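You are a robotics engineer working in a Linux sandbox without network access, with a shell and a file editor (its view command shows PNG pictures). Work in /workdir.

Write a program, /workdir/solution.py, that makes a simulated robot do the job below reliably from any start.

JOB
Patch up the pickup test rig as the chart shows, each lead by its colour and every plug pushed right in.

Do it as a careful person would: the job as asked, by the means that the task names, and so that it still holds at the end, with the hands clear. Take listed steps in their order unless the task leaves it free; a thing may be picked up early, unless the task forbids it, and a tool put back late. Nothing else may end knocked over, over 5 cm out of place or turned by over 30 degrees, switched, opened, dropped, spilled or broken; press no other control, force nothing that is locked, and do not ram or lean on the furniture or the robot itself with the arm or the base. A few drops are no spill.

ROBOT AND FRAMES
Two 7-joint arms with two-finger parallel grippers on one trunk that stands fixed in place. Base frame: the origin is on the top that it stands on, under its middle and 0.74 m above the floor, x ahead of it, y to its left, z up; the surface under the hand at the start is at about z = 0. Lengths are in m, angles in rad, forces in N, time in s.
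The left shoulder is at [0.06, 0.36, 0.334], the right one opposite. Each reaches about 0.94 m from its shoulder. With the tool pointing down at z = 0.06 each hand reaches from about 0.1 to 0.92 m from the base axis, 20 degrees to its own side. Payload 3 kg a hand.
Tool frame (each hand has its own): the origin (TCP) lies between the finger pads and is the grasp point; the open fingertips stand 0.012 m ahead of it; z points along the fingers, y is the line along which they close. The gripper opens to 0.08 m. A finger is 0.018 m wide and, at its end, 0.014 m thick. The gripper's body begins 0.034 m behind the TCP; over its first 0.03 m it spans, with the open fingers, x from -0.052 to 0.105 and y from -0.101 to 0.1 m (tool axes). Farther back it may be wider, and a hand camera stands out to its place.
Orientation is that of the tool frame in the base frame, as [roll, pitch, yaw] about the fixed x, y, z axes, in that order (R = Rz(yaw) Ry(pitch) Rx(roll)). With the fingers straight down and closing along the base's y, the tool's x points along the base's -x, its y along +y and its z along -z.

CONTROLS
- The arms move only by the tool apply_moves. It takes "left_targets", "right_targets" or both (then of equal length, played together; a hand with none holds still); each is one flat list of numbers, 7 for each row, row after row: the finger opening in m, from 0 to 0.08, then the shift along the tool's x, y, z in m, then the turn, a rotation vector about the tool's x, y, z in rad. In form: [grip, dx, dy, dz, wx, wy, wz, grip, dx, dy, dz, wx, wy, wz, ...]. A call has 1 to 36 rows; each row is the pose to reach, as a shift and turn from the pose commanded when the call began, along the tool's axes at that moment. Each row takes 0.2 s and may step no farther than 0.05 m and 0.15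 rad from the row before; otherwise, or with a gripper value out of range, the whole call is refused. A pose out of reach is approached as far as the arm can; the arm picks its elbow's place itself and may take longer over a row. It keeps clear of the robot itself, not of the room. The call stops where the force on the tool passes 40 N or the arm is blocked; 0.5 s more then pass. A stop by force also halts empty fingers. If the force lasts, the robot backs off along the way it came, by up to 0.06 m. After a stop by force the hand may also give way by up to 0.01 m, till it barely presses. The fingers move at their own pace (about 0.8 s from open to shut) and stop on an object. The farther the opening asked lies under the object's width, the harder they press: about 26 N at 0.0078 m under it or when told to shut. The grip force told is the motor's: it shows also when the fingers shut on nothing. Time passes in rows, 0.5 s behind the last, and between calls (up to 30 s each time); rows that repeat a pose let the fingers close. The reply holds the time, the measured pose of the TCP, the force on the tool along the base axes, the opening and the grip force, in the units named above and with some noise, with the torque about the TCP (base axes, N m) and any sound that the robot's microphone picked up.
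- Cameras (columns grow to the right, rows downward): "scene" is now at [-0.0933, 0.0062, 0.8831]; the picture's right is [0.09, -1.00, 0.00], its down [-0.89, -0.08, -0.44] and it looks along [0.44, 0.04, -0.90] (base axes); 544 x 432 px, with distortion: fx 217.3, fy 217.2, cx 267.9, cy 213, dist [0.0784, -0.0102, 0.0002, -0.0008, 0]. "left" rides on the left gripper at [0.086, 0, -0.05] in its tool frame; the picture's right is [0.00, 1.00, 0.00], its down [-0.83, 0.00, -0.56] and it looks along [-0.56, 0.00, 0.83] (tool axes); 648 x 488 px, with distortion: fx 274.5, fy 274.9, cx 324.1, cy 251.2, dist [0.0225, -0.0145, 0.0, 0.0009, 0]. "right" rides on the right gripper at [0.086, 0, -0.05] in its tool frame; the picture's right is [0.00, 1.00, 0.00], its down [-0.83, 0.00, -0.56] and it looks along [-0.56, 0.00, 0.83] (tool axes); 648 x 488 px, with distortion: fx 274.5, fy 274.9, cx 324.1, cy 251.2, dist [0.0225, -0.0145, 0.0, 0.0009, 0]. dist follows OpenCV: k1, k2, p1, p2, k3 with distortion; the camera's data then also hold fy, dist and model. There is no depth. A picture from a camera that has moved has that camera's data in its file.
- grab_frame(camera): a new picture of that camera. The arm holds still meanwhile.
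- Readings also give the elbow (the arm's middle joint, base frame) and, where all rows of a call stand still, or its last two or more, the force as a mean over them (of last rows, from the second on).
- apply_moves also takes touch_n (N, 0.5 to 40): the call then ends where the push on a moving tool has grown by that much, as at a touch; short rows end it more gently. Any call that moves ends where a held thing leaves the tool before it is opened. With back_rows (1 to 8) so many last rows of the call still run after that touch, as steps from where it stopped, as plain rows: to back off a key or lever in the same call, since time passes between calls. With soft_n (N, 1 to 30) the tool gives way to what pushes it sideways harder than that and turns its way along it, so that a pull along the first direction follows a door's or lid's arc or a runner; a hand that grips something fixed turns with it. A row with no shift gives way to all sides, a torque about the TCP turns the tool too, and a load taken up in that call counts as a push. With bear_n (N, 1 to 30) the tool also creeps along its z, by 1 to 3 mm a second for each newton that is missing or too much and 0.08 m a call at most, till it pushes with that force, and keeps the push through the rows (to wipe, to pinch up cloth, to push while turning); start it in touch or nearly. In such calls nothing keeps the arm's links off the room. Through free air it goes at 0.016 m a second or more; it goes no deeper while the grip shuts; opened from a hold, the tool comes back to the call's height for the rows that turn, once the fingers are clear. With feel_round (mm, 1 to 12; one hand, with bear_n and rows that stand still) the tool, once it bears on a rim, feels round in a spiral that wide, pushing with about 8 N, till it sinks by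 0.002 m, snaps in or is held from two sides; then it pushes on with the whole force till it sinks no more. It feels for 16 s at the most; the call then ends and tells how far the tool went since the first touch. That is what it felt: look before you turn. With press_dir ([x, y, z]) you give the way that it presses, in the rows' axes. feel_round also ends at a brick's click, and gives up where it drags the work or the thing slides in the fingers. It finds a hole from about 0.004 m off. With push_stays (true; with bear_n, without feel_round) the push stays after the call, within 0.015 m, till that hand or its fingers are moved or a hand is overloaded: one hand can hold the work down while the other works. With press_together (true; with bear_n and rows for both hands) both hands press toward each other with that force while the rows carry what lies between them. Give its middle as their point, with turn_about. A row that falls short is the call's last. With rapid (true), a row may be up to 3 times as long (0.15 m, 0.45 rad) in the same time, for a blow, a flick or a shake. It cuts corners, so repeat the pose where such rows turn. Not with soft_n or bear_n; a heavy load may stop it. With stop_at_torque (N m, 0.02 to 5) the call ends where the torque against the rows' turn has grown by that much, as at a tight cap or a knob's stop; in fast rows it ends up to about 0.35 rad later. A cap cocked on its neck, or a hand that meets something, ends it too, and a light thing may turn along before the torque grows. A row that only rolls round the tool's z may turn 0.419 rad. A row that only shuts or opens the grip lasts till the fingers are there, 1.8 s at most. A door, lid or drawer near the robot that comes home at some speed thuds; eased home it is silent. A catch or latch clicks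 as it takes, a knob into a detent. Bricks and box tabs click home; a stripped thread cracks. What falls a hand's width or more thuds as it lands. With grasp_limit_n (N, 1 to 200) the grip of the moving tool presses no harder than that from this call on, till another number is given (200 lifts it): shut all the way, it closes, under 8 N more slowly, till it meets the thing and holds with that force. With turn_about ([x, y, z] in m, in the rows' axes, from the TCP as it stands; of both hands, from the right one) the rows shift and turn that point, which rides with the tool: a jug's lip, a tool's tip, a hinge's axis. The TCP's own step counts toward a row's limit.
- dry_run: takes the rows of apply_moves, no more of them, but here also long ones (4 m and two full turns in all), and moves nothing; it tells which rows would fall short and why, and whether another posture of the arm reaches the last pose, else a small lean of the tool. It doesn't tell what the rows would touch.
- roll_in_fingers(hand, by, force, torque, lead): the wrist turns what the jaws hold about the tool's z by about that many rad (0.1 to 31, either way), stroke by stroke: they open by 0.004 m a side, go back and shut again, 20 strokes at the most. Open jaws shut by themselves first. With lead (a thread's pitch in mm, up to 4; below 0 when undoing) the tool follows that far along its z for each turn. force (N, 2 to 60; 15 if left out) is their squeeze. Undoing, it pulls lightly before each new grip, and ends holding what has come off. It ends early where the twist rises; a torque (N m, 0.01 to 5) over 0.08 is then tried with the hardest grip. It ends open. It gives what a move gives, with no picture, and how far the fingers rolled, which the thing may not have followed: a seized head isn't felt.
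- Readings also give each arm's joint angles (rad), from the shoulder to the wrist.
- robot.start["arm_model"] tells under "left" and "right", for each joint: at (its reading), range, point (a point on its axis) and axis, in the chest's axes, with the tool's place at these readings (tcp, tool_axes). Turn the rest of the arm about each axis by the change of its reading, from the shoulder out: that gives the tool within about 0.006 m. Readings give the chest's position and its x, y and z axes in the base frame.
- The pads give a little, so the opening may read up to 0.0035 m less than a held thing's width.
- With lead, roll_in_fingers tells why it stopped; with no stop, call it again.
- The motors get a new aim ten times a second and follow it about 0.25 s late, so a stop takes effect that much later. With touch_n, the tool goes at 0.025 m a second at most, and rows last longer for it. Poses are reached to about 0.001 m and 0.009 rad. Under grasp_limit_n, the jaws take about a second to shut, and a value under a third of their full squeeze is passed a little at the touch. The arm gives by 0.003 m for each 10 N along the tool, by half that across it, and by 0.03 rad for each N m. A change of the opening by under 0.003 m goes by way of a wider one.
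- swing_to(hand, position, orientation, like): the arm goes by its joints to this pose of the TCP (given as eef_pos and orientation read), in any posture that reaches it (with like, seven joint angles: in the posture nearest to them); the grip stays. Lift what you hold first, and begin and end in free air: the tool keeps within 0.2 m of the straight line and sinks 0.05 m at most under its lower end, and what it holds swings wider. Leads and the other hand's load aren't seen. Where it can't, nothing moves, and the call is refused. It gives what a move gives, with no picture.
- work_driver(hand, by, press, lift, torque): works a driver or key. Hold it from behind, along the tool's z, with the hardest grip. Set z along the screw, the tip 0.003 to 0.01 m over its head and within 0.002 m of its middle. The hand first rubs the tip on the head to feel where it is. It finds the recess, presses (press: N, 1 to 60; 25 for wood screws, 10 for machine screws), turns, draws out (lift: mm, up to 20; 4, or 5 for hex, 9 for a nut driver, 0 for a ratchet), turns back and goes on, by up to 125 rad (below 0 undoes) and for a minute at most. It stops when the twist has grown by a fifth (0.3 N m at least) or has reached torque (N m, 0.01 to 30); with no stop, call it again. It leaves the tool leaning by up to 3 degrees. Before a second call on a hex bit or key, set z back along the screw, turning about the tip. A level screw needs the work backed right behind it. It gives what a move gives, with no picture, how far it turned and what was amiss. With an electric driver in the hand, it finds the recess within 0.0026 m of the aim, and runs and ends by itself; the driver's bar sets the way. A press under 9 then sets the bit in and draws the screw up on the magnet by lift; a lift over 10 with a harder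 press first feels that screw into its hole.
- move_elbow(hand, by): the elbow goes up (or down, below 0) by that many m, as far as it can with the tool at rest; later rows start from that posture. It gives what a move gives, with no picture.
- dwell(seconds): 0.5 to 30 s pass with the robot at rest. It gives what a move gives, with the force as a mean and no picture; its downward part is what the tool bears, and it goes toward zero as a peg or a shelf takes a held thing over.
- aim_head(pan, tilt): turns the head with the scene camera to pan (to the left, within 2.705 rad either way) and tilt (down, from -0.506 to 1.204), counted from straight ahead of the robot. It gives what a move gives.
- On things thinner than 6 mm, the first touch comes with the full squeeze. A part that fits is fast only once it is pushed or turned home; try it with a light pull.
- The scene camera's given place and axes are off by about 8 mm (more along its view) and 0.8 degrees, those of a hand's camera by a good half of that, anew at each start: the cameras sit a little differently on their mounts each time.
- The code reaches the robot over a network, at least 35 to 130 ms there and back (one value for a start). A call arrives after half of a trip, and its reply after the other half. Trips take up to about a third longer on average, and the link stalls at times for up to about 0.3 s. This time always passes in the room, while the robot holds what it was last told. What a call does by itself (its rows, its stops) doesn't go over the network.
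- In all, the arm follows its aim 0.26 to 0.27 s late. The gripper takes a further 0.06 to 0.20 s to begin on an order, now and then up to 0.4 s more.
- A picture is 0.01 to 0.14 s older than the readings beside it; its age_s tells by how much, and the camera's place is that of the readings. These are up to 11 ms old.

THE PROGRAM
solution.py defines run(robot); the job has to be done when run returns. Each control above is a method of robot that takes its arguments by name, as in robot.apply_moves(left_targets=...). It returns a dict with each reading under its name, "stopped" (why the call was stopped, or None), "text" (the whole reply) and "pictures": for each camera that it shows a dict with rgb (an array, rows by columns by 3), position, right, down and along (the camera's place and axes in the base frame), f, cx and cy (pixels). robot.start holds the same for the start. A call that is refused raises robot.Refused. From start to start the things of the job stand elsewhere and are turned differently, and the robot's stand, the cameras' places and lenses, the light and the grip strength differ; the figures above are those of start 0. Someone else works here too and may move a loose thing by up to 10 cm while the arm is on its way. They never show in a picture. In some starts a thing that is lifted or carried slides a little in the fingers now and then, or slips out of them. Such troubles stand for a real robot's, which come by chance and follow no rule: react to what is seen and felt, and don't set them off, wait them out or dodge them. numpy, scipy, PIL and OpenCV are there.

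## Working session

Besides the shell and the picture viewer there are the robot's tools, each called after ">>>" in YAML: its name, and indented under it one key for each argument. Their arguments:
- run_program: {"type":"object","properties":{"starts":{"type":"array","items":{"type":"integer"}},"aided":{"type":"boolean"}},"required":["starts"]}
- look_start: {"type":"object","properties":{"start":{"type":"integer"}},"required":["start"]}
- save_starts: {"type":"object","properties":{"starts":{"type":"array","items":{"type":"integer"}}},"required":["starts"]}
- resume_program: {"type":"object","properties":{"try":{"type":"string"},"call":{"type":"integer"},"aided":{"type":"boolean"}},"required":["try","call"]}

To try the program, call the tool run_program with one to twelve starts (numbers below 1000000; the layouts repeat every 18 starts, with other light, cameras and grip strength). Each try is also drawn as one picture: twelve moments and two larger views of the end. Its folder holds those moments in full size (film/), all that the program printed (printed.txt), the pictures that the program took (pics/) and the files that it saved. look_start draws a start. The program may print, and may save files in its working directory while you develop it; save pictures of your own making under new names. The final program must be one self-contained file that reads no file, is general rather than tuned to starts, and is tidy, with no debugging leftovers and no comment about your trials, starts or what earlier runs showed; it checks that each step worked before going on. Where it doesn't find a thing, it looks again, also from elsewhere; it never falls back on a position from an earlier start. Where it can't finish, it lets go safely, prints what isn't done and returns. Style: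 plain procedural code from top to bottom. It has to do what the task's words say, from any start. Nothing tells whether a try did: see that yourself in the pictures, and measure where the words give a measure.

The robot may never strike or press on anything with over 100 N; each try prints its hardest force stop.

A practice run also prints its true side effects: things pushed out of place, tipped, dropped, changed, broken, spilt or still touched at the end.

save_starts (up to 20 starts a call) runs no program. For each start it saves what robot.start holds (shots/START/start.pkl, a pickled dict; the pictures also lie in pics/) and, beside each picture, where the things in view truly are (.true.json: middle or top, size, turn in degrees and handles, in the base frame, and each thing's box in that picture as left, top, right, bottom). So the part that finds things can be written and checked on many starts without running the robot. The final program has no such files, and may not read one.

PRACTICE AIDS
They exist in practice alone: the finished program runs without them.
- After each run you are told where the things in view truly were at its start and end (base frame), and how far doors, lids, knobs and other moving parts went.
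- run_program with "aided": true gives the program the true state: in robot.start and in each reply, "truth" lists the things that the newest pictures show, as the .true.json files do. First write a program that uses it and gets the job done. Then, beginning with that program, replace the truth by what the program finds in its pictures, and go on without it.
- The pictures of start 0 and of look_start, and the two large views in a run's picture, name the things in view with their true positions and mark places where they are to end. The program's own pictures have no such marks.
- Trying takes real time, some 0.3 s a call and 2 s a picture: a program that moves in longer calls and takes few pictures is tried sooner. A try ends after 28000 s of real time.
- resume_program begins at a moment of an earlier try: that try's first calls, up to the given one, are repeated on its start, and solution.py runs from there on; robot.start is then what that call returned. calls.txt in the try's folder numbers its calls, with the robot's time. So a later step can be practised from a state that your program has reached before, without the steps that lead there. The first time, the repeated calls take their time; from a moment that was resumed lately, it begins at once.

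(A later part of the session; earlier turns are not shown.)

```bash
cd /workdir && sed -n 800,1189p dev/main.py
```

```text
def holding(job):
    return felt(job, "finger_gap") > 0.008


def pick(job, colour, pose, grasp):
    """Grip a plug, if it still lies there. Returns the hold, or None."""
    place, yaw, lean, opening = grasp
    rise(job, 0.11)
    if move(job, (place + 0.09 * UP, yaw, lean), (place + 0.05 * UP, yaw, lean), grip=opening, hold=1):
        return None
    view = look(job)
    again = search(lambda poses, _: pattern_score(view, colour, poses), pose, (0.003, 0.003, 1e-5, 0.06, 1e-5), 5)
    along, across, _ = np.abs((again[:3] - pose[:3]) @ hand_axes(pose[3], 0))
    if pattern_score(view, colour, again) < 0.4 or along > 0.007 or across > 0.004:
        return None
    if reach_down(job, *grasp) > 0.0055:
        return None
    move(job, aimed(job), grip=0.0)
    if not 0.0095 < felt(job, "finger_gap") < 0.0138:
        return None
    return hold_from(pose, tool_pose(job)[0], yaw, lean)


def grip_in_socket(job, colour, k, gap):
    """Grip the plug that stands this far out of socket k. Returns the hold, or None."""
    pose = seated_pose(job, k) - gap * np.r_[heading(job["yaw"]), 0, 0]
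    place = along_plug(pose, -0.006) + 0.007 * UP
    lean = 0.12 if clear_of_rig(job, place + gap * heading(job["yaw"]), job["yaw"], 0.1, 0.028, 0.003) else 0.28
    return pick(job, colour, pose, (place, job["yaw"], lean, 0.028))


def let_go(job):
    """Open the fingers a little and draw them up and away."""
    place, yaw, lean = aimed(job)
    if job["grip"][job["hand"]] < 0.02:
        move(job, (place, yaw, lean), grip=0.024)
    move(job, (place + 0.03 * hand_axes(yaw, lean)[:, 2], yaw, lean), step=0.03)
    rise(job, 0.12)


def set_down(job, spot, yaw, lean):
    """Lay what the hand holds on the bench at a spot (ahead, side) and let go."""
    if felt(job, "finger_gap") > 0.0015:
        over = on_rig(job, *spot, 0.045)
        rise(job, 0.045)
        move(job, (over, yaw, lean), step=0.02)
        move(job, (over + (fingertip_drop(lean) - 0.043) * UP, yaw, lean), step=0.005, touch_n=4)
    let_go(job)


def tug(job, overview, colour, plugs):
    """For a loose lead that offers no plug to grip: pinch its cable, lift it and lay it out at a free spot."""
    points = bench(job, (-0.3, -0.03), (-0.38, 0.45), 0.003).reshape(-1, 3)
    seen = points[sample(colour_maps(overview)[0][colour], project(overview, points)) > 0.6]
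    if len(seen) == 0:
        return
    middle = np.median(seen, 0)
    views = [look_down(job, middle + side * heading(job["yaw"] + np.pi / 2), 0.25) for side in (0.05, -0.05)]
    own = [colour_maps(view)[0][colour] for view in views]
    points, pinches = points[seen_in_all(views, own, points) > 0.6], []
    for yaw in job["yaw"] + np.linspace(-np.pi / 2, np.pi / 2, 18, endpoint=False):
        line = np.outer(np.linspace(-0.012, 0.012, 7), heading(yaw))
        pads = np.concatenate([line + side * offset * heading(yaw + np.pi / 2)
                               for side in (-1, 1) for offset in np.linspace(0.008, 0.024, 5)])
        along = seen_in_all(views, own, points[:, None] + line).mean(-1)
        costs = 20 * clutter(job, views, plugs, points[:, None] + pads).mean(-1) - 4 * along
        for (cost, point), lean in itertools.product(zip(costs[along > 0.6], points[along > 0.6]), (0.0, -0.3)):
            place = point * [1, 1, 0] + (job["origin"][2] + fingertip_drop(lean) + 0.0006) * UP
            cost += 3 * troubles_near(job, point, 0.02) + 10 * np.linalg.norm(point - middle) - 3 * lean
            if clear_of_rig(job, place, yaw, lean, 0.018):
                pinches.append((cost, place, yaw, lean, 0.018))
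    pinch = reachable_grasp(job, pinches)
    if pinch is None:
        return
    place, yaw, lean, opening = pinch
    job["troubles"].append(place)
    move(job, (place + 0.09 * UP, yaw, lean), grip=opening)
    if reach_down(job, *pinch) < 0.002:
        move(job, aimed(job), grip=0.0)
        if not move(job, (place + 0.2 * UP, yaw, lean), step=0.005, touch_n=6):
            side = free_spot(job, overview, colour, place)[1]
            move(job, (on_rig(job, -0.06, side, 0.25), yaw, -0.2), step=0.02)
            set_down(job, (-0.2, side), yaw, -0.2)
    let_go(job)


# ---------------------------------------------------------------- plugging in

def before_socket(job, hold, k):
    """The pose from which the held plug is measured: tipped forward, with the mat behind it."""
    return on_rig(job, -0.12, SOCKET_SIDE[k], CARRY_HEIGHT), job["yaw"], -hold[4] - 0.55


def carry(job, hold, k, landing):
    """Bring the held plug before its socket. With a landing, the lead is lifted over the others, and its
    hanging plug is laid down at that side. Returns whether the plug is still held."""
    place, yaw, lean = aimed(job)
    ahead, side, _ = rig_coordinates(job, place)
    square = job["yaw"]
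    if move(job, (on_rig(job, ahead, side, 0.055), yaw, lean), step=0.005, touch_n=10):
        return False
    move(job, (on_rig(job, min(ahead, -0.1), side, CARRY_HEIGHT), yaw, min(lean, 0.1)), step=0.02)
    if landing is not None and holding(job):
        move(job, (on_rig(job, -0.11, side, HANG_HEIGHT), square, 0.0),
             (on_rig(job, -0.1, landing, HANG_HEIGHT), square, 0.0), step=0.025)
        further = min(cramped(job, on_rig(job, -0.13, landing, 0)), 0.06)
        for ahead, drop, step in ((-0.02, 0.015, 0.012), (-0.02, 0.07, 0.015), (-0.13, 0.2, 0.02)):
            if holding(job):
                move(job, (on_rig(job, ahead + further, landing, HANG_HEIGHT - drop), square, 0.0), step=step)
    if holding(job):
        move(job, (before_socket(job, hold, k)[0], square, 0.0), step=0.025)
    return holding(job)


def measure_hold(job, colour, hold, k):
    """See how the plug lies in the fingers now. Returns the hold, or None if it is not clear or the plug is gone."""
    move(job, before_socket(job, hold, k), step=0.025, hold=2)
    if not holding(job):
        return None
    view = look(job)
    place, axes = tool_pose(job)
    frame = axes * [-1, 1, -1]
    return fit_hold(dict(view, pos=(view["pos"] - place) @ frame, axes=view["axes"] @ frame), colour, hold)


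def tip_depth(job, hold, k):
    place, axes = tool_pose(job)
    return (place + axes * [-1, 1, -1] @ along_plug(hold, TIP) - job["sockets"][k]) @ heading(job["yaw"])


def press_home(job, hold, k):
    """Push a plug whose pin is in its socket till it snaps. Returns whether it did."""
    for limit in (20, 24, 28):
        place, yaw, lean = aimed(job)
        rest = TIP - SHOULDER + 0.011 - tip_depth(job, hold, k)
        stopped = move(job, (place + rest * heading(job["yaw"]), yaw, lean), step=0.004, touch_n=limit)
        if "snap" in job["reading"].get("heard", ""):
            return True
        if not stopped or not holding(job):
            break
    return False


def enter(job, colour, hold, k):
    """Feel the pin into socket k. Returns the hold as last seen and whether the pin is in."""
    for miss in ((0, 0), (0, 0), (0, 0.002), (0, -0.002), (0.002, 0), (-0.002, 0)):
        seen = measure_hold(job, colour, hold, k)
        if seen is None or not goes_in(job, seen, k):
            return hold if seen is None else seen, False
        hold = seen
        move(job, pin_at(job, hold, k, -0.04, (0, 0.025)), pin_at(job, hold, k, -0.012, miss), step=0.02)
        if correct(job, pin_at(job, hold, k, -0.005, miss), 0.0008) is None and holding(job):
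            move(job, pin_at(job, hold, k, 0.013, miss), step=0.0016, touch_n=8)
            if tip_depth(job, hold, k) > 0.007 and felt(job, "contact_force") @ heading(job["yaw"]) > -9:
                return hold, True
        move(job, pin_at(job, hold, k, -0.02, miss), step=0.02)
    return hold, False


def seat_gap(job, view, colour, k):
    """How far the plug in socket k stands out, or None if none of this colour is seen in it."""
    home = seated_pose(job, k)
    gaps = np.arange(-0.004, 0.028, 0.00025)
    poses = home - np.outer(gaps, np.r_[heading(job["yaw"]), 0, 0])
    likeness = pattern_score(view, colour, poses)
    local, normal = outline(view, home)
    pixels, amount = project(view, plug_points(poses, local)), view["amount"][colour]
    steps = (sample(amount, pixels - 1.5 * normal) - sample(amount, pixels + 1.5 * normal)).mean(-1)
    best = np.argmax(steps * (likeness > likeness.max() - 0.15))
    return gaps[best] if likeness.max() > 0.5 else None


def check_seats(job, sockets):
    """Look at these sockets and note which hold their plugs; a plug that stands out is pushed again.
    Returns whether all were right in."""
    view, all_in = None, True
    for k in sorted(sockets):
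        colour = next(colour for colour, pair in job["wires"].items() if k in pair)
        if view is None or abs(rig_coordinates(job, view["pos"])[1] - SOCKET_SIDE[k]) > 0.05:
            view = look_down(job, on_rig(job, -0.04, SOCKET_SIDE[k] - 0.025, 0), 0.205)
        gap = seat_gap(job, view, colour, k)
        if gap is None or gap > 0.002:
            view = look_down(job, on_rig(job, -0.05, SOCKET_SIDE[k] + 0.025, 0), 0.205)
            gap = seat_gap(job, view, colour, k)
        if gap is None:
            job["plugged"].pop(k, None)
            all_in = False
            continue
        job["plugged"][k] = colour
        if gap > 0.002:
            hold = grip_in_socket(job, colour, k, gap)
            if hold is not None:
                press_home(job, hold, k)
            let_go(job)
            view, all_in = None, False
    return all_in


def plug_in(job, overview, colour, hold, k, landing):
    """Take the held plug to socket k and push it home, or else lay it down where it can be gripped anew."""
    entered, shallow = False, hold[2] < -0.0105
    if goes_in(job, hold, k) and not (shallow and landing is not None) and carry(job, hold, k, landing):
        hold, entered = enter(job, colour, hold, k)
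    if not entered:
        job["fails"][colour] += holding(job)
        set_down(job, free_spot(job, overview, colour, aimed(job)[0]), job["yaw"], np.clip(-hold[4], -0.3, 0.35))
        return
    snapped = press_home(job, hold, k)
    job["plugged"][k], job["fails"][colour] = colour, 0
    let_go(job)
    if not snapped:
        check_seats(job, [k])


# ---------------------------------------------------------------- the order of work

def survey(job):
    """The loose plugs as (colour, pose, score), and the first view. Looks from elsewhere while some are missing."""
    views, sighted = [], []
    for ahead, side, height in ((-0.11, 0.02, 0.37), (-0.14, 0.22, 0.33), (-0.14, -0.18, 0.33)):
        rise(job, 0.12)
        views.append(look_down(job, on_rig(job, ahead, side, 0), height))
        sighted += [(colour, pose, score - 0.1 * troubles_near(job, pose, 0.02))
                    for colour, pose, score in spot_plugs(job, views[-1])]
        plugs = []
        for colour, pose, score in sorted(sighted, key=lambda plug: -plug[2]):
            same = [other for name, other, _ in plugs if name == colour]
            if len(same) < len(free_sockets(job, colour)) and all(plug_distance(pose, other) > 0.003 for other in same):
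                plugs.append((colour, pose, score))
        if sum(score > 0.7 for _, _, score in plugs) == 2 * len(job["wires"]) - len(job["plugged"]):
            break
    return [plug for plug in plugs if plug[2] > 0.35], views[0]


def curl_of(job, view, colour, pose, partners):
    """The side to which a lead bends from this plug: 1 for its left, -1 for its right. Laid out to the other
    side, it would cross itself and push its second plug in under the first."""
    points = np.array([partner[:3] for partner in partners])
    if not partners:
        points = plane(pose[:3] * [1, 1, 0], heading(pose[3]), heading(pose[3] + np.pi / 2), (-0.25, -0.1),
                       (-0.15, 0.15), 0.002)
        points = points[sample(colour_maps(view)[0][colour], project(view, points)) > 0.5]
    return 1 if np.sum((points - pose[:3]) @ heading(pose[3] + np.pi / 2)) > 0 else -1


def nearness(first, second):
    """1 for two stretches of the bench that overlap, falling to 0 where the fingers have room between them."""
    return max(0.0, 1 - max(min(first) - max(second), min(second) - max(first), 0) / 0.045)


def possible_steps(leads):
    """Each step that can come next, as (cost, plug, socket, landing, the leads after it).
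    A lead is told as (taken sockets, free sockets, loose plugs), and a plug as (side, curl, trouble)."""
    sides = SOCKET_SIDE.tolist()
    spans = [[sides[k] for k in taken] + [plug[0] for plug in loose] for taken, _, loose in leads]
    for n, (taken, free, loose) in enumerate(leads):
        others = [span for m, span in enumerate(spans) if m != n and span]
        fixed = [span for m, span in enumerate(spans) if m != n and leads[m][0]]
        for plug, k in itertools.product(loose, free):
            (side, curl, trouble), goal, mate = plug, sides[k], tuple(j for j in free if j != k)
            cost = trouble + 4 * sum(nearness([side], span) for span in fixed)
            if taken:
                yield cost, plug, k, None, leads[:n] + ((tuple(sorted(taken + free)), (), ()),) + leads[n + 1:]
            else:
                cost += (sides[mate[0]] - goal) * curl < 0
                end = goal + 0.125 * curl
                ways = [(1.5 + sum(2 * nearness([end], span) + nearness([goal, end], span) for span in others),
                         goal + 0.1 * curl, end)]
                for partner, _, _ in loose:
                    if min((partner - side) * curl, (partner - goal) * curl - 0.05) > 0:    # it can trail behind
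                        ways.append((6 * sum(nearness([side, partner, goal], span) for span in others), None,
                                     goal + curl * min(abs(partner - goal), 0.16)))
                for more, landing, end in ways:
                    yield cost + more, plug, k, landing, leads[:n] + (((k,), mate, ((end, 0, 0),)),) + leads[n + 1:]


@functools.cache
def cost_to_finish(leads):
    """The least cost of all steps to come, with no more than two leads half done at a time."""
    return min((cost + cost_to_finish(after) for cost, _, _, _, after in possible_steps(leads)
                if sum(len(taken) == 1 for taken, _, _ in after) <= 2), default=0)


def next_step(job, view, plugs, colours):
    """The plug of these colours to take next, as (colour, pose, socket, landing): the one that leaves all
    plugs easiest to grip. With a landing, the lead has to be lifted over others."""
    told = {}
    for colour, pose, score in plugs:
        rest = [(name, other) for name, other, _ in plugs if other is not pose]
        pads = plane(pose[:3], heading(pose[3]), heading(pose[3] + np.pi / 2), (-0.014, 0.008), (-0.028, 0.028), 0.002)
        crowded = clutter(job, [view], [other for _, other in rest], pads[plug_distance(pads, pose) > 0.005]).mean()
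        trouble = 8 * crowded + 4 * max(0.8 - score, 0) + 4 * troubles_near(job, pose, 0.02)
        curl = curl_of(job, view, colour, pose, [other for name, other in rest if name == colour])
        told[float(rig_coordinates(job, pose[:3])[1]), curl, float(trouble)] = colour, pose
    leads = tuple((tuple(k for k in pair if k in job["plugged"]), tuple(free_sockets(job, colour)),
                   tuple(plug for plug in told if told[plug][0] == colour)) for colour, pair in job["wires"].items())
    steps = []
    for cost, plug, k, landing, after in possible_steps(leads):
        colour, pose = told[plug]
        if len(free_sockets(job, colour)) == 1:
            cost -= 0.3
        elif landing is None:
            span = np.sort([SOCKET_SIDE[k]] + [other[0] for other in told if told[other][0] == colour])[[0, -1]]
            cost += 20 * lead_length(job, view, other_colours(colour), (-0.3, -0.05), span)
        else:
            cost += 10 * lead_length(job, view, other_colours(colour), (-0.18, -0.07), landing + np.array([-0.04, 0.04]))
        if colour in colours:
            steps.append((cost + 0.2 * plug[2] + cost_to_finish(after), colour, pose, k, landing))
    return min(steps, key=lambda step: step[0])[1:]


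def start_over(job, overview, plugs, seat):
    """For a lead whose second plug cannot be got at: pull its first one out again and lay the lead out anew."""
    colour = job["plugged"][seat]
    hold = grip_in_socket(job, colour, seat, 0.0)
    if hold is not None:
        place, yaw, lean = aimed(job)
        move(job, (place - 0.045 * heading(yaw), yaw, lean), step=0.004, touch_n=25)
    if hold is None or not holding(job) or tip_depth(job, hold, seat) > -0.005:
        let_go(job)
        check_seats(job, [seat])
        return
    del job["plugged"][seat]
    job["fails"][colour], job["heard"] = 0, ""
    plugs = [plug for plug in plugs if plug[0] != colour] + [(colour, seated_pose(job, seat), 1.0)]
    plug_in(job, overview, colour, hold, *next_step(job, overview, plugs, [colour])[2:])


def patch_one(job):
    """One try at the next plug."""
    plugs, overview = survey(job)
    for colour, pair in job["wires"].items():
        seats, seen = [k for k in pair if k in job["plugged"]], any(plug[0] == colour for plug in plugs)
        if len(seats) == 1 and (job["fails"][colour] >= 2 or not seen):
            start_over(job, overview, plugs, seats[0])
            return
        if not seats and (job["fails"][colour] >= 4 or not plugs):
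            job["fails"][colour] = 0
            tug(job, overview, colour, [pose for _, pose, _ in plugs])
            return
    colour, guess, k, landing = next_step(job, overview, plugs, COLOURS)
    others = [other for _, other, _ in plugs if other is not guess]
    pose, views = examine(job, colour, guess)
    grasp = None if pose is None else reachable_grasp(job, plan_grasps(job, pose, views, others, k))
    hold = None if grasp is None else pick(job, colour, pose, grasp)
    if hold is not None:
        plug_in(job, overview, colour, hold, k, landing)
        return
    job["troubles"].append(guess if grasp is None else grasp[0])
    job["fails"][colour] += 2 if pose is not None and grasp is None else 1
    if grasp is not None:
        let_go(job)
    elif pose is None and rig_coordinates(job, guess[:3])[0] > -0.06:    # it may be a plug that hangs in a socket
        check_seats(job, free_sockets(job, colour))


def patch_all(job):
    """Returns whether every plug was seen to be right in."""
    for _ in range(40):
        if "pop" in job["heard"]:
            job["heard"] = ""
            check_seats(job, job["plugged"])
        if len(job["plugged"]) < 2 * len(job["wires"]):
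            patch_one(job)
        elif check_seats(job, job["plugged"]):
            return True
    return False


def run(robot):
    job = {"robot": robot, "reading": robot.start, "hand": "left", "aim": {}, "grip": {}, "fix": {}, "balance": {},
           "yaw": 0.0, "plugged": {}, "wires": None, "heard": "", "troubles": [], "fails": dict.fromkeys(COLOURS, 0)}
    for job["hand"] in ("left", "right"):
        place, axes = tool_pose(job)
        job["aim"][job["hand"]] = (place, axes, np.arctan2(-axes[0, 1], axes[1, 1]))
        job["grip"][job["hand"]] = OPEN
    try:
        find_rig(job)
        take_up(job, "left" if job["origin"][1] > -0.08 else "right")
        read_chart(job)
        if not patch_all(job):
            raise GiveUp("too many tries went wrong")
        print("Done: every plug is right in.")
    except (GiveUp, robot.Refused) as why:
        left = [f"{colour} to {SOCKET_NAMES[k]}" for colour in job["wires"] or () for k in free_sockets(job, colour)]
        print(f"Not done ({why}):", ", ".join(left) or ("the check of the seats" if job["wires"] else "all leads"))
        if job["grip"][job["hand"]] == 0:
            ahead, side, _ = rig_coordinates(job, aimed(job)[0])
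            set_down(job, (min(ahead, -0.11), side), job["yaw"], 0.1)
    rise(job, 0.3)
```

```bash
cd /workdir && ls runs | tail -14; python dev/lg.py 012_start24 012_start42 012_start25 012_start14 012_start20
```

```text
011_start8
011_start9
012_start105
012_start13
012_start14
012_start17
012_start20
012_start201
012_start24
012_start25
012_start34
012_start42
012_start54
012_start88
== 012_start24

#30 v010 red>0 (0.275 -0.141 y-38) L0.33 g:0.0 h(2,-9,-0.9) T20s sw
#62 v015 orange>6 (0.259 -0.041 y-45) g:1.4 T5@0.0204 h(8,-11,-9.0) T20s
#92 v020 orange>7 (0.311 -0.033 y52) g:0.3 h(4,-10,-13.4) T20s sw
#121 v025 green>5 (0.352 -0.291 y30) L-0.01 SHORT g:0.0 h(6,-8,-6.6) T20s sw
#155 v030 green>4 (0.284 0.032 y60) g:0.0 h(5,-7,-6.7) T20s sw
#185 v035 blue>3 (0.321 0.125 y0) g:0.0 h(4,-7,-6.9) T20s
#210 v040 blue>1 (0.302 0.133 y52) g:0.0 T5@0.0134 h(4,-8,-6.8) T20s sw
#238 v045 red>2 (0.352 0.335 y22) g:0.3 SHORT PICK-NONE SHORT SHORT SHORT
#250 v048 red>2 (0.354 0.335 y22) SHORT SHORT SHORT SHORT SHORT SHORT g:1.5 SHORT h(-7,-6,-6.8) T8 T20s SHORT SHORT SHORT SHORT s0:None SHORT SHORT SHORT s0:-0.5 SHORT SHORT SHORT s1:-0.5 s2:-0.25 SHORT SHORT SHORT s3:-0.25 SHORT SHORT SHORT s4:0.25 SHORT SHORT SHORT s5:None SHORT SHORT SHORT s5:0.25 SHORT SHORT SHORT s6:None SHORT SHORT SHORT s6:None SHORT SHORT SHORT s7:None SHORT SHORT SHORT s7:None SHORT SHORT SHORT
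#328 v064 SHORT SHORT SHORT,065 SHORT SHORT SHORT,066 TUG SHORT SHORT SHORT,067 SHORT SHORT SHORT,068 SHORT SHORT SHORT,069 orange>6 (0.417 -0.177 y0) L-0.26 SHORT SHORT SHORT SHORT SHORT SHORT g:NONE SHORT SHORT SHORT
#360 v072 SHORT SHORT SHORT,073 SHORT SHORT SHORT,074 orange>6 (0.417 -0.175 y0) L-0.26 SHORT SHORT SHORT SHORT SHORT SHORT g:NONE SHORT SHORT SHORT
#380 v077 SHORT SHORT SHORT,078 SHORT SHORT SHORT,079 SHORT SHORT SHORT SHORT SHORT SHORT g:NONE TUG SHORT SHORT SHORT
#406 v082 SHORT SHORT SHORT,083 SHORT SHORT SHORT,084 orange>7 (0.417 -0.258 y-8) SHORT SHORT SHORT SHORT SHORT SHORT EXAM-NONE SHORT SHORT SHORT s6:-0.25 SHORT SHORT SHORT s7:0.0 SHORT SHORT SHORT s0:-0.25 SHORT SHORT SHORT s1:-0.25 s2:0.25 s3:0.0 SHORT SHORT SHORT s4:0.25 SHORT SHORT SHORT s5:0.25 SHORT SHORT SHORT s6:0.0 SHORT SHORT SHORT s7:0.25
Done: every plug is right in. t=567.4 calls=454 SHORT
== 012_start42

#29 v010 red>0 (0.275 -0.139 y-38) L0.33 g:0.0 h(5,-7,-6.5) T20s sw
#64 v015 orange>6 (0.371 -0.031 y37) g:0.8 h(2,-9,-13.8) T20s sw
#94 v020 orange>7 (0.308 -0.016 y52) g:0.3 h(3,-9,-13.5) T20s sw
#124 v025 green>5 (0.350 -0.288 y30) L-0.01 SHORT g:0.0 h(3,-8,-7.1) T20s sw
#157 v030 green>4 (0.302 0.025 y52) g:0.0 T5@0.0132 STOP(stopped in row 1 (left hand): the force on the tool passed its limit a  ['stops ) h(4,-6,-6.8) T20s sw
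#186 v035 blue>3 (0.320 0.128 y0) g:0.0 h(4,-7,-6.7) T20s
#211 v040 blue>1 (0.298 0.133 y60) g:0.0 h(3,-9,-7.0) T20s sw
#239 v045 red>2 (0.332 0.361 y37) g:0.0 h(3,-7,-7.1) T20s s0:0.25 s1:0.25 s2:0.5 s3:0.0 s4:0.75 s5:0.25 s6:0.25 s7:0.0
Done: every plug is right in. t=421.8 calls=275
== 012_start25

#29 v010 red>0 (0.331 -0.077 y-38) L0.33 g:0.9 h(-6,-8,1.1) T20s sw
#62 v015 green>5 (0.325 -0.120 y-15) g:0.0 h(3,-7,-6.9) T20s
#87 v020 green>4 (0.331 -0.173 y-60) g:0.0 h(4,-7,-7.6) T20s sw
#116 v025 orange>6 (0.330 0.075 y7) L-0.26 g:0.3 h(4,-8,-10.8) T8 T20 T24s
#148 v030 orange>7 (0.345 -0.225 y-60) g:0.3 h(3,-8,-14.7) T20s sw
#178 v035 blue>3 (0.313 0.174 y-38) g:0.0 STOP(stopped in row 1 (left hand): the force on the tool passed its limit a  ['stops ) PICK-NONE sw
#196 v039 blue>1 (0.339 0.212 y-38) L0.04 g:0.0 h(4,-7,-6.8) T20s sw
#230 v044 blue>3 (0.354 0.077 y-53) g:0.0 h(3,-7,-5.8) T20s
#258 v049 red>2 (0.331 0.410 y90) g:0.0 h(5,-8,-6.9) T20s s0:0.25 s1:0.25 s2:0.5 s3:0.25 s4:0.5 s5:0.5 s6:0.0 s7:0.75
Done: every plug is right in. t=444.3 calls=296
== 012_start14

#29 v010 red>0 (0.357 -0.050 y-15) L0.33 g:0.0 h(3,-8,-6.4) T20s sw
#62 v015 green>4 (0.357 -0.114 y-22) g:0.0 h(4,-8,-6.3) T20s
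#87 v020 green>5 (0.339 -0.129 y-68) g:0.0 h(3,-7,-6.7) T20s sw
#114 v025 orange>6 (0.390 0.123 y0) L-0.26 g:0.3 h(3,-9,-11.6) T20s
#147 v030 orange>7 (0.336 -0.228 y-60) g:0.3 h(4,-9,-14.0) T20s
#172 v035 blue>3 (0.396 0.177 y0) g:0.0 T5@0.0134 STOP(stopped in row 1 (left hand): the force on the tool passed its limit a  ['stops ) PICK-NONE
#188 v039 blue>1 (0.396 0.222 y0) L0.04 g:0.0 h(4,-7,-6.9) T20s sw
#222 v044 blue>3 (0.351 0.077 y-53) g:0.0 h(3,-7,-6.3) T20s sw
#252 v049 red>2 (0.381 0.399 y37) g:0.0 h(3,-7,-7.3) T20s s0:0.0 s1:-0.5 s2:-0.25 s3:-0.25 s4:0.0 s5:-0.25 s6:-0.25 s7:0.5
Done: every plug is right in. t=420.2 calls=287
== 012_start20
 sw sw
#34 v010 red>0 (0.345 -0.072 y0) L0.33 g:0.0 h(5,-7,-6.6) T20s sw
#67 v015,016 green>5 (0.343 -0.130 y15) g:0.0 h(3,-7,-6.8) T20s
#96 v021 green>4 (0.367 -0.168 y-53) g:0.0 h(2,-7,-6.9) T20s sw
#123 v026 orange>6 (0.393 0.086 y-30) L-0.26 EXAM-NONE
#130 v029,030 orange>6 (0.391 0.085 y-30) L-0.26 EXAM-NONE
#139 v033 sw,034 sw,035 orange>7 (0.372 0.044 y-22) L-0.14 EXAM-NONE
#156 v038,039 orange>6 (0.393 0.085 y-30) L-0.26 g:0.6 h(3,-8,-11.4) T20s sw
#190 v044 orange>7 (0.353 -0.219 y-53) g:0.3 h(2,-8,-13.9) T20s
#218 v049 blue>3 (0.373 0.178 y-15) g:0.0 h(6,-9,-5.8) T20s
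#246 v054 blue>1 (0.364 0.185 y52) g:0.0 h(3,-8,-6.4) T20s sw
#276 v059 red>2 (0.375 0.406 y45) g:0.0 h(3,-7,-6.5) T20s s0:0.0 s1:0.0 s2:0.0 s3:-0.25 s4:-0.25 s5:0.0 s6:-1.0 s7:-0.25
Done: every plug is right in. t=446.0 calls=312
```

```bash
cd /workdir && awk '/#23[0-9] /,/#275 /' runs/012_start24/log.txt | cut -c1-260 | head -90
```

```text
    #230 363.1 l n2 [0.3616, 0.1503, 0.0371] F [-0.4, 1.4, 0.0] g 0.0117 q [-1.5 -0.5  2.4  2.7  1.4  0.2 -0.4]    
    #231 366.1 l n12 [0.3803, 0.1504, 0.0373] F [-2.9, -2.4, 2.7] g 0.0117 q [-1.5 -0.5  2.4  2.6  1.4  0.2 -0.4] 8   
enter True [0.6s]
    #232 368.4 l n7 [0.3966, 0.1503, 0.0377] F [-0.9, 0.2, 0.1] g 0.0117 q [-1.5 -0.5  2.4  2.6  1.3  0.3 -0.4] 20 stopped in row 7 (left hand): TOUCHes on the row's line, as far along  snap 
press_home True [0.0s]
    #233 369.8 l n1 [0.3967, 0.1512, 0.0374] F [-0.5, -0.9, 0.0] g 0.0237 q [-1.5 -0.5  2.4  2.6  1.3  0.3 -0.4]    
    #234 370.6 l n1 [0.3927, 0.1499, 0.0666] F [0.4, 0.3, 0.2] g 0.0237 q [-1.4 -0.4  2.2  2.7  1.1  0.3 -0.2]    
    #235 371.6 l n2 [0.3914, 0.1507, 0.1185] F [-0.4, -0.2, 0.2] g 0.0237 q [-0.9 -0.4  1.7  2.8  0.8  0.4  0. ]    
    #236 373.7 l n7 [0.3375, 0.0325, 0.2884] F [0.5, -0.5, 0.6] g 0.0801 q [-0.6 -0.4  1.2  2.3  0.6  1.4  0.4]    
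    #237 376.9 swing [0.3369, 0.0314, 0.2899] [0.888, -0.134, -0.127, 2.307, 0.271, 1.276, 0.644] None
    #238 378.2 l n3 [0.3371, 0.0314, 0.2902] F [0.0, 0.1, 0.0] g 0.0801 q [ 0.9 -0.1 -0.1  2.3  0.3  1.3  0.6]    
    view v045 survey
spot_plugs r(0.353 0.336 22 s1.00) [1.1s]
survey r(0.353 0.336 22 s1.00) [1.1s]
next_step red (0.3527 0.3357 0.0063 y22 p0.0) > 2 landing None [0.0s]
    #240 382.1 l n10 [0.4109, 0.2959, 0.1162] F [0.1, -0.2, -0.2] g 0.0801 q [ 0.6  0.1 -0.4  2.6  0.1  0.9  0.1]    
    view v046 examine
    #242 383.9 l n5 [0.3761, 0.3785, 0.1156] F [0.1, 0.0, -0.3] g 0.0801 q [ 0.4 -0.  -0.5  2.7 -0.   0.8 -0. ]    
    view v047 examine
fit_plug (0.3529 0.3358 0.0074 y20 p0.2) [0.8  0.82] centre [0.3656 0.3404 0.0074] true [] [0.1s]
examine [1.01, 0.99] [0.9s]
plan_grasps ['0.0'] [1.7s]
    dry left hand would fall short: row 7 (row 7: joint 4 at its end (1 is at the shoulder); short by 0.063 m and 0.0 rad; another posture of the arm reaches the last pose)
reachable_grasp cost 0.30 [0.3474 0.3338 0.0147] yaw 20 lean 0.24 open 0.029 [0.0s]
    #246 391.7 l n9 [0.3486, 0.3328, 0.0937] F [0.2, 0.6, 0.1] g 0.029 q [-1.2 -0.   1.7  3.   1.2 -0.1 -0.4]    ['left hand out of reach, approached as far as the arm can:row 8 (row 8: joint 4 at its end (1 is at the shoulder); short by 0.029 m and 0.0 rad)']
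pick None [0.0s]
    #247 393.2 l n1 [0.3418, 0.3307, 0.1226] F [-0.2, 0.5, -0.2] g 0.029 q [-1.3  0.2  1.8  2.9  1.9 -0.4 -1.1]    
    #248 394.8 l n10 [0.3396, 0.2472, 0.1668] F [-0.2, -0.1, 0.0] g 0.0794 q [-0.8  0.1  1.3  2.5  2.9 -0.6 -2.2]    ['left hand out of reach, approached as far as the arm can:row 3 (row 3: joint 5, 6 at its end (1 is at the shoulder); short by 0.034 m and 0.0
    #249 395.7 l n3 [0.3398, 0.2472, 0.1679] F [0.2, 0.3, 1.3] g 0.0794 q [-0.9  0.1  1.3  2.5  2.9 -0.6 -2.2]    ['left hand out of reach, approached as far as the arm can:row 1 (row 1: joint 5, 6 at its end (1 is at the shoulder); short by 0.038 m and 0.0 ra
    #250 396.6 l n8 [0.3396, 0.2451, 0.1689] F [0.3, -0.4, 0.5] g 0.0794 q [-0.8  0.1  1.4  2.5  2.9 -0.6 -2.2]    ['left hand out of reach, approached as far as the arm can:row 1 (row 1: joint 5, 6 at its end (1 is at the shoulder); short by 0.039 m and 0.087
    view v048 survey
spot_plugs r(0.354 0.336 22 s1.00) [0.5s]
survey r(0.354 0.336 22 s0.90) [0.6s]
next_step red (0.3542 0.3358 0.0063 y22 p0.0) > 2 landing None [0.0s]
    #252 398.1 l n7 [0.3427, 0.246, 0.1666] F [-0.7, -0.1, -0.1] g 0.0794 q [-0.8  0.1  1.3  2.5  2.8 -0.6 -2.2]    ['left hand out of reach, approached as far as the arm can:row 1 (row 1: joint 5, 6 at its end (1 is at the shoulder); short by 0.016 m and 0.08
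    #253 399.0 l n3 [0.3429, 0.2467, 0.1676] F [-0.4, -0.6, 0.3] g 0.0794 q [-0.8  0.1  1.3  2.5  2.9 -0.6 -2.2]    ['left hand out of reach, approached as far as the arm can:row 1 (row 1: joint 5, 6 at its end (1 is at the shoulder); short by 0.038 m and 0.01
    #254 399.8 l n7 [0.3455, 0.2479, 0.1658] F [-0.7, -0.2, -0.4] g 0.0794 q [-0.8  0.1  1.3  2.5  2.9 -0.6 -2.2]    ['left hand out of reach, approached as far as the arm can:row 1 (row 1: joint 5, 6 at its end (1 is at the shoulder); short by 0.016 m and 0.0
    view v049 examine
    #256 400.9 l n7 [0.3483, 0.2564, 0.162] F [-0.2, -0.5, 0.3] g 0.0794 q [-0.8  0.2  1.3  2.5  2.8 -0.6 -2.2]    ['left hand out of reach, approached as far as the arm can:row 1 (row 1: joint 5, 6 at its end (1 is at the shoulder); short by 0.02 m and 0.087 
    #257 401.8 l n3 [0.3482, 0.2562, 0.1631] F [0.1, 0.3, -0.1] g 0.0794 q [-0.8  0.2  1.3  2.5  2.8 -0.6 -2.2]    ['left hand out of reach, approached as far as the arm can:row 1 (row 1: joint 5, 6 at its end (1 is at the shoulder); short by 0.04 m and 0.017 
    #258 402.7 l n7 [0.3512, 0.2636, 0.1615] F [-0.1, -1.2, -0.1] g 0.0794 q [-0.9  0.2  1.3  2.5  2.8 -0.6 -2.3]    ['left hand out of reach, approached as far as the arm can:row 1 (row 1: joint 5, 6 at its end (1 is at the shoulder); short by 0.019 m and 0.0
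    view v050 examine
fit_plug (0.3532 0.3362 0.0061 y20 p-0.1) [0.75 0.77] centre [0.3659 0.3407 0.0061] true [] [0.1s]
examine [1.01, 1.02] [0.9s]
plan_grasps ['1.5'] [1.0s]
reachable_grasp cost 1.55 [0.3589 0.3382 0.0139] yaw 20 lean 0.12 open 0.029 [0.0s]
    #261 406.5 l n5 [0.3595, 0.3383, 0.0654] F [-0.5, -0.3, 0.8] g 0.0298 q [-0.2  0.3  0.6  2.7  2.1 -0.3 -1.5]    
    view v051 pick
    #263 408.1 l n2 [0.3589, 0.3394, 0.0445] F [1.0, -0.6, -0.9] g 0.0298 q [ 0.2  0.3  0.2  2.7  1.9 -0.1 -1.2]    
    #264 410.0 l n6 [0.3582, 0.3392, 0.0163] F [0.3, 0.4, 0.3] g 0.0298 q [ 0.6  0.4 -0.2  2.7  2.2 -0.  -1.4] 5   
    #265 411.2 l n3 [0.3581, 0.3389, 0.0137] F [0.2, 0.5, 0.2] g 0.0298 q [ 0.6  0.4 -0.2  2.7  2.2 -0.  -1.4] 5   
    #266 412.5 l n1 [0.3583, 0.3387, 0.0141] F [-0.6, 0.0, 0.4] g 0.012 q [ 0.6  0.4 -0.2  2.7  2.2 -0.  -1.4]    
pick (-0.0066 -0.0000 -0.0072 y0 p-7.0) [0.4s]
    #267 414.9 l n9 [0.3587, 0.339, 0.0554] F [-0.1, -0.1, -0.3] g 0.012 q [-0.1  0.3  0.5  2.7  1.9 -0.2 -1.2] 10   
    #268 416.3 l n3 [0.3227, 0.3386, 0.0851] F [-0.5, -0.3, 0.1] g 0.012 q [-0.6  0.2  0.9  2.8  2.3 -0.3 -1.6]    
    #269 419.4 l n12 [0.3046, 0.0564, 0.0832] F [0.1, 0.4, -0.7] g 0.012 q [ 0.5  0.5  0.5  2.2  2.7 -0.6 -1.8]    
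carry True [0.0s]
    #270 420.3 l n6 [0.3032, 0.057, 0.0823] F [0.4, 0.5, -0.5] g 0.012 q [ 0.5  0.5  0.4  2.1  2.8 -0.6 -2. ]    ['left hand out of reach, approached as far as the arm can:row 1 (row 1: joint 5, 6 at its end (1 is at the shoulder); short by 0.002 m and 0.052 r
    view v052 measure_hold
measure_hold (-0.0073 -0.0006 -0.0064 y-0 p-6.8) [0.6s]
    #272 423.1 l n7 [0.3783, 0.0574, 0.0611] F [-0.3, -0.6, 0.6] g 0.012 q [ 1.7  0.6 -0.6  2.4  2.1 -0.2 -0.9]    
    #273 424.8 l n5 [0.3747, 0.056, 0.0376] F [1.3, 0.8, -0.5] g 0.0119 q [ 0.6  0.6  0.4  2.1  2.4 -0.5 -1.6]    
    #274 425.8 l n2 [0.3744, 0.0551, 0.0373] F [1.0, 0.3, -0.7] g 0.0119 q [ 0.6  0.6  0.4  2.1  2.4 -0.5 -1.6]    
    #275 426.9 l n2 [0.3735, 0.0569, 0.037] F [0.6, 0.5, 0.9] g 0.0119 q [ 0.6  0.6  0.4  2.1  2.4 -0.5 -1.6]    
```

```bash
cd /workdir && for r in 012_start42 012_start25 012_start14; do echo == $r; grep -n -B9 -A3 "passed its limit" runs/$r/log.txt | cut -c1-330; done
```

```text
== 012_start42
208-fit_plug (0.3036 0.0253 0.0062 y52 p0.0) [0.82 0.86] centre [0.3119 0.0359 0.0062] true [] [0.1s]
209-examine [1.04, 1.0] [0.9s]
210-plan_grasps ['0.0'] [1.7s]
211-reachable_grasp cost 0.00 [0.3005 0.0215 0.0138] yaw 52 lean 0.12 open 0.029 [0.0s]
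212-    #164 254.9 l n11 [0.2999, 0.0203, 0.0613] F [0.4, 0.4, 0.3] g 0.0288 q [ 1.3  0.3 -0.3  2.6 -0.1  0.3  2. ]    
213-    view v033 pick
214-    #166 256.2 l n1 [0.3002, 0.0208, 0.0411] F [-0.1, 0.5, -0.6] g 0.0288 q [ 1.3  0.3 -0.3  2.6 -0.   0.2  1.9]    
215-    #167 258.0 l n6 [0.3003, 0.0218, 0.0152] F [-0.4, 1.1, -0.2] g 0.0288 q [ 1.4  0.4 -0.4  2.6  0.2  0.2  1.8] 5   
216-    #168 259.6 l n3 [0.3002, 0.0218, 0.0132] F [-0.5, -0.7, 0.0] g 0.0288 q [ 1.4  0.4 -0.3  2.6  0.2  0.2  1.8] 5 stopped in row 3 (left hand): TOUCHes on the row's line, as far along   
217:    #169 260.8 l n1 [0.2998, 0.0216, 0.014] F [0.1, -0.9, -0.8] g 0.0118 q [ 1.4  0.4 -0.3  2.6  0.2  0.2  1.8]  stopped in row 1 (left hand): the force on the tool passed its limit a  ['stops so far:1, the hardest at 40 N']
218-pick (0.0043 -0.0000 -0.0084 y0 p-6.9) [0.4s]
219-    #170 263.2 l n9 [0.2999, 0.0219, 0.0528] F [0.2, -0.3, -0.6] g 0.0118 q [ 1.6  0.3 -0.5  2.6  0.2  0.3  1.8] 10   ['stops so far:1, the hardest at 40 N']
220-    #171 264.2 l n2 [0.2998, 0.0233, 0.0841] F [-0.7, 0.8, 0.1] g 0.0118 q [ 1.6  0.2 -0.6  2.7  0.1  0.4  1.9]    ['stops so far:1, the hardest at 40 N']
== 012_start25
240-fit_plug (0.3135 0.1746 0.0061 y-35 p0.0) [0.81 0.84] centre [0.3247 0.167  0.0061] true [] [0.1s]
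241-examine [0.96, 1.01] [0.8s]
242-plan_grasps ['0.0'] [1.5s]
243-reachable_grasp cost 0.00 [0.3095 0.1774 0.0136] yaw -35 lean 0.12 open 0.029 [0.0s]
244-    #185 277.4 l n9 [0.3084, 0.1772, 0.062] F [0.5, 0.0, 1.3] g 0.0284 q [ 2.3  0.6 -1.2  2.9  1.6  0.5 -1.1]    
245-    view v038 pick
246-    #187 278.8 l n2 [0.3087, 0.1772, 0.0419] F [-0.8, -0.3, 0.1] g 0.0284 q [ 2.2  0.6 -1.1  2.8  1.8  0.5 -1.2]    
247-    #188 280.6 l n6 [0.31, 0.1767, 0.0159] F [-0.6, 0.5, 0.0] g 0.0284 q [ 2.1  0.7 -1.   2.8  1.9  0.6 -1.2] 5   
248-    #189 281.8 l n3 [0.3099, 0.1768, 0.0141] F [0.0, -0.6, 0.4] g 0.0284 q [ 2.1  0.7 -1.   2.8  1.9  0.6 -1.2] 5   
249:    #190 282.6 l n1 [0.3103, 0.1767, 0.0133] F [0.4, -1.0, 1.9] g 0.0156 q [ 2.1  0.7 -1.   2.8  1.9  0.6 -1.2]  stopped in row 1 (left hand): the force on the tool passed its limit a  ['stops so far:1, the hardest at 40 N']
250-pick None [0.4s]
251-    #191 284.0 l n1 [0.3101, 0.1767, 0.0133] F [0.3, 1.3, -0.7] g 0.0239 q [ 2.1  0.7 -1.   2.8  1.9  0.6 -1.2]    ['stops so far:1, the hardest at 40 N']
252-    #192 284.8 l n1 [0.3058, 0.1804, 0.0418] F [0.0, 0.0, 0.9] g 0.0239 q [ 2.2  0.6 -1.1  2.8  1.8  0.5 -1.2]    ['stops so far:1, the hardest at 40 N']
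== 012_start14
234-fit_plug (0.3961 0.1769 0.0070 y0 p0.1) [0.77 0.79] centre [0.4096 0.1769 0.007 ] true [] [0.1s]
235-examine [0.99, 1.0] [0.7s]
236-plan_grasps ['0.0'] [1.5s]
237-reachable_grasp cost 0.00 [0.3912 0.1768 0.0145] yaw 0 lean 0.12 open 0.029 [0.0s]
238-    #179 269.6 l n7 [0.3907, 0.1771, 0.0649] F [-0.4, -0.3, 0.7] g 0.0287 q [ 0.7  0.2 -0.3  2.8 -0.3  0.   0.8]    
239-    view v038 pick
240-    #181 270.8 l n1 [0.3893, 0.1769, 0.0443] F [0.3, -0.3, -0.2] g 0.0287 q [ 0.7  0.3 -0.3  2.8 -0.3 -0.   0.8]    
241-    #182 272.6 l n6 [0.3899, 0.177, 0.0148] F [-0.1, -0.2, 0.2] g 0.0287 q [ 0.7  0.4 -0.3  2.8 -0.3 -0.1  0.8] 5   
242-    #183 274.5 l n3 [0.3898, 0.1772, 0.0134] F [-0.2, 0.0, 0.4] g 0.0287 q [ 0.7  0.4 -0.3  2.8 -0.3 -0.1  0.8] 5 stopped in row 3 (left hand): TOUCHes on the row's line, as far along   
243:    #184 275.4 l n1 [0.3897, 0.1779, 0.0134] F [0.0, 1.7, 1.7] g 0.0166 q [ 0.7  0.4 -0.3  2.8 -0.3 -0.1  0.8]  stopped in row 1 (left hand): the force on the tool passed its limit a  ['stops so far:1, the hardest at 40 N']
244-pick None [0.4s]
245-    #185 276.2 l n1 [0.3897, 0.1776, 0.0134] F [0.6, -0.1, 0.2] g 0.0243 q [ 0.7  0.4 -0.3  2.8 -0.3 -0.1  0.8]    ['stops so far:1, the hardest at 40 N']
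246-    #186 277.0 l n1 [0.3878, 0.177, 0.0443] F [0.6, 0.8, 0.9] g 0.0243 q [ 0.8  0.3 -0.3  2.8 -0.3 -0.   0.8]    ['stops so far:1, the hardest at 40 N']
```

```bash
cd /workdir && awk '/#123 /,/#165 /' runs/012_start20/log.txt | grep -v '^    #' | cut -c1-330; cat dev/pk.py
```

```text
    view v026 survey
spot_plugs b(0.375 0.178 -15 s1.00) b(0.386 0.223 -15 s0.99) r(0.376 0.408 45 s0.99) o(0.393 0.087 -30 s0.78) o(0.374 0.045 -30 s0.76) [1.5s]
survey b(0.375 0.178 -15 s1.00) b(0.386 0.223 -15 s0.99) r(0.376 0.408 45 s0.99) o(0.393 0.087 -30 s0.78) o(0.374 0.045 -30 s0.76) [1.6s]
next_step orange (0.3932 0.0867 0.0073 y-30 p0.0) > 6 landing -0.259 [0.1s]
    view v027 examine
    view v028 examine
fit_plug (0.3927 0.0858 0.0082 y-26 p0.3) [0.96 1.  ] centre [0.4048 0.0798 0.0083] true [] [0.1s]
examine None [0.9s]
    view v029 survey
spot_plugs b(0.374 0.178 -15 s1.01) r(0.376 0.408 45 s0.99) b(0.386 0.223 -15 s0.99) o(0.395 0.087 -22 s0.51) o(0.375 0.045 -30 s0.49) [1.3s]
    view v030 survey
spot_plugs b(0.384 0.223 -15 s1.00) r(0.374 0.406 45 s0.99) b(0.374 0.178 -15 s0.99) o(0.392 0.085 -30 s0.92) o(0.374 0.046 -30 s0.81) [1.7s]
survey b(0.374 0.178 -15 s1.01) b(0.384 0.223 -15 s1.00) r(0.376 0.408 45 s0.99) o(0.392 0.085 -30 s0.82) o(0.374 0.046 -30 s0.81) [3.2s]
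next_step orange (0.3917 0.0852 0.0073 y-30 p0.0) > 6 landing -0.259 [0.1s]
    view v031 examine
    view v032 examine
fit_plug (0.3926 0.0858 0.0078 y-26 p1.2) [0.94 0.95] centre [0.4048 0.0799 0.0081] true [] [0.2s]
examine None [0.9s]
    view v033 survey
spot_plugs b(0.384 0.223 -15 s1.01) b(0.375 0.178 -15 s1.00) r(0.376 0.408 45 s0.99) o(0.393 0.087 -30 s0.69) o(0.374 0.045 -30 s0.68) [1.4s]
    view v034 survey
spot_plugs b(0.386 0.223 -15 s1.00) b(0.374 0.178 -15 s1.00) r(0.376 0.406 45 s0.99) o(0.392 0.085 -30 s0.79) o(0.372 0.043 -30 s0.73) [2.0s]
    view v035 survey
spot_plugs o(0.393 0.085 -30 s1.00) b(0.374 0.180 -15 s0.98) b(0.384 0.225 -15 s0.96) o(0.372 0.045 -22 s0.90) [1.5s]
survey b(0.384 0.223 -15 s1.01) b(0.375 0.178 -15 s1.00) r(0.376 0.406 45 s0.99) o(0.372 0.045 -22 s0.90) o(0.393 0.085 -30 s0.80) [5.2s]
next_step orange (0.3721 0.0448 0.0073 y-22 p0.0) > 7 landing -0.13599999999999998 [0.1s]
    view v036 examine
    view v037 examine
fit_plug (0.3726 0.0445 0.0086 y-26 p0.2) [0.92 0.92] centre [0.3847 0.0385 0.0086] true [] [0.2s]
examine None [0.9s]
    view v038 survey
spot_plugs b(0.375 0.178 -15 s1.00) r(0.376 0.408 45 s1.00) b(0.384 0.223 -15 s0.98) o(0.374 0.045 -30 s0.72) o(0.393 0.087 -30 s0.71) [1.4s]
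    view v039 survey
spot_plugs b(0.384 0.223 -15 s1.00) r(0.374 0.406 45 s1.00) b(0.374 0.178 -15 s0.99) o(0.393 0.085 -30 s0.95) o(0.374 0.046 -30 s0.91) [2.0s]
survey b(0.375 0.178 -15 s1.00) r(0.376 0.408 45 s1.00) b(0.384 0.223 -15 s1.00) o(0.374 0.046 -30 s0.81) o(0.393 0.085 -30 s0.75) [3.5s]
next_step orange (0.3932 0.0852 0.0073 y-30 p0.0) > 6 landing -0.259 [0.1s]
    view v040 examine
    view v041 examine
fit_plug (0.3929 0.0859 0.0081 y-26 p0.7) [0.91 0.96] centre [0.405  0.08   0.0082] true [] [0.1s]
examine [0.6, 0.43] [0.9s]
plan_grasps ['0.6'] [0.9s]
reachable_grasp cost 0.60 [0.3894 0.092  0.0157] yaw -26 lean 0.24 open 0.025 [0.0s]
import pickle,glob,cv2,numpy as np,sys
def load(path):
    d=pickle.load(open(path,'rb')); d['rgb']=cv2.imdecode(d['png'],1)
    d['image']=cv2.GaussianBlur(d['rgb'].astype(np.float32),(0,0),0.6); d['path']=path
    return d
def upright(d,gamma=.7):
    im=d['rgb'][::-1,::-1,::-1].astype(float)*d.get('balance',np.ones(3))[::-1]
    return (255*(np.clip(im,0,255)/255.)**gamma).astype('u1').copy()
def montage(ims,cols,out='/workdir/pics/m0.png'):
    ims=list(ims)
    while len(ims)%cols: ims.append(ims[0]*0)
    cv2.imwrite(out,np.vstack([np.hstack(ims[i:i+cols]) for i in range(0,len(ims),cols)]))
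if __name__=='__main__':
    cols=int(sys.argv[1]); sc=float(sys.argv[2]); crop=[int(x) for x in sys.argv[3].split(',')] if sys.argv[3]!='-' else [0,0,648,488]
    ims=[];run=None
    for n in sys.argv[4:]:
        if not n.isdigit(): run=n; continue
        d=load(f'/workdir/runs/{run}/v{int(n):03d}.pk')
        im=cv2.resize(upright(d)[crop[1]:crop[3],crop[0]:crop[2]],None,fx=sc,fy=sc,interpolation=cv2.INTER_CUBIC if sc>1 else cv2.INTER_AREA)
        cv2.putText(im,f'{run} v{n} {d["tag"]}',(3,14),0,.45,(0,255,255),1); ims.append(im)
    montage(ims,cols)
```

```bash
cd /workdir && python dev/pk.py 2 1 - 012_start20 26 27 28 31
```

```text
(no output)
```

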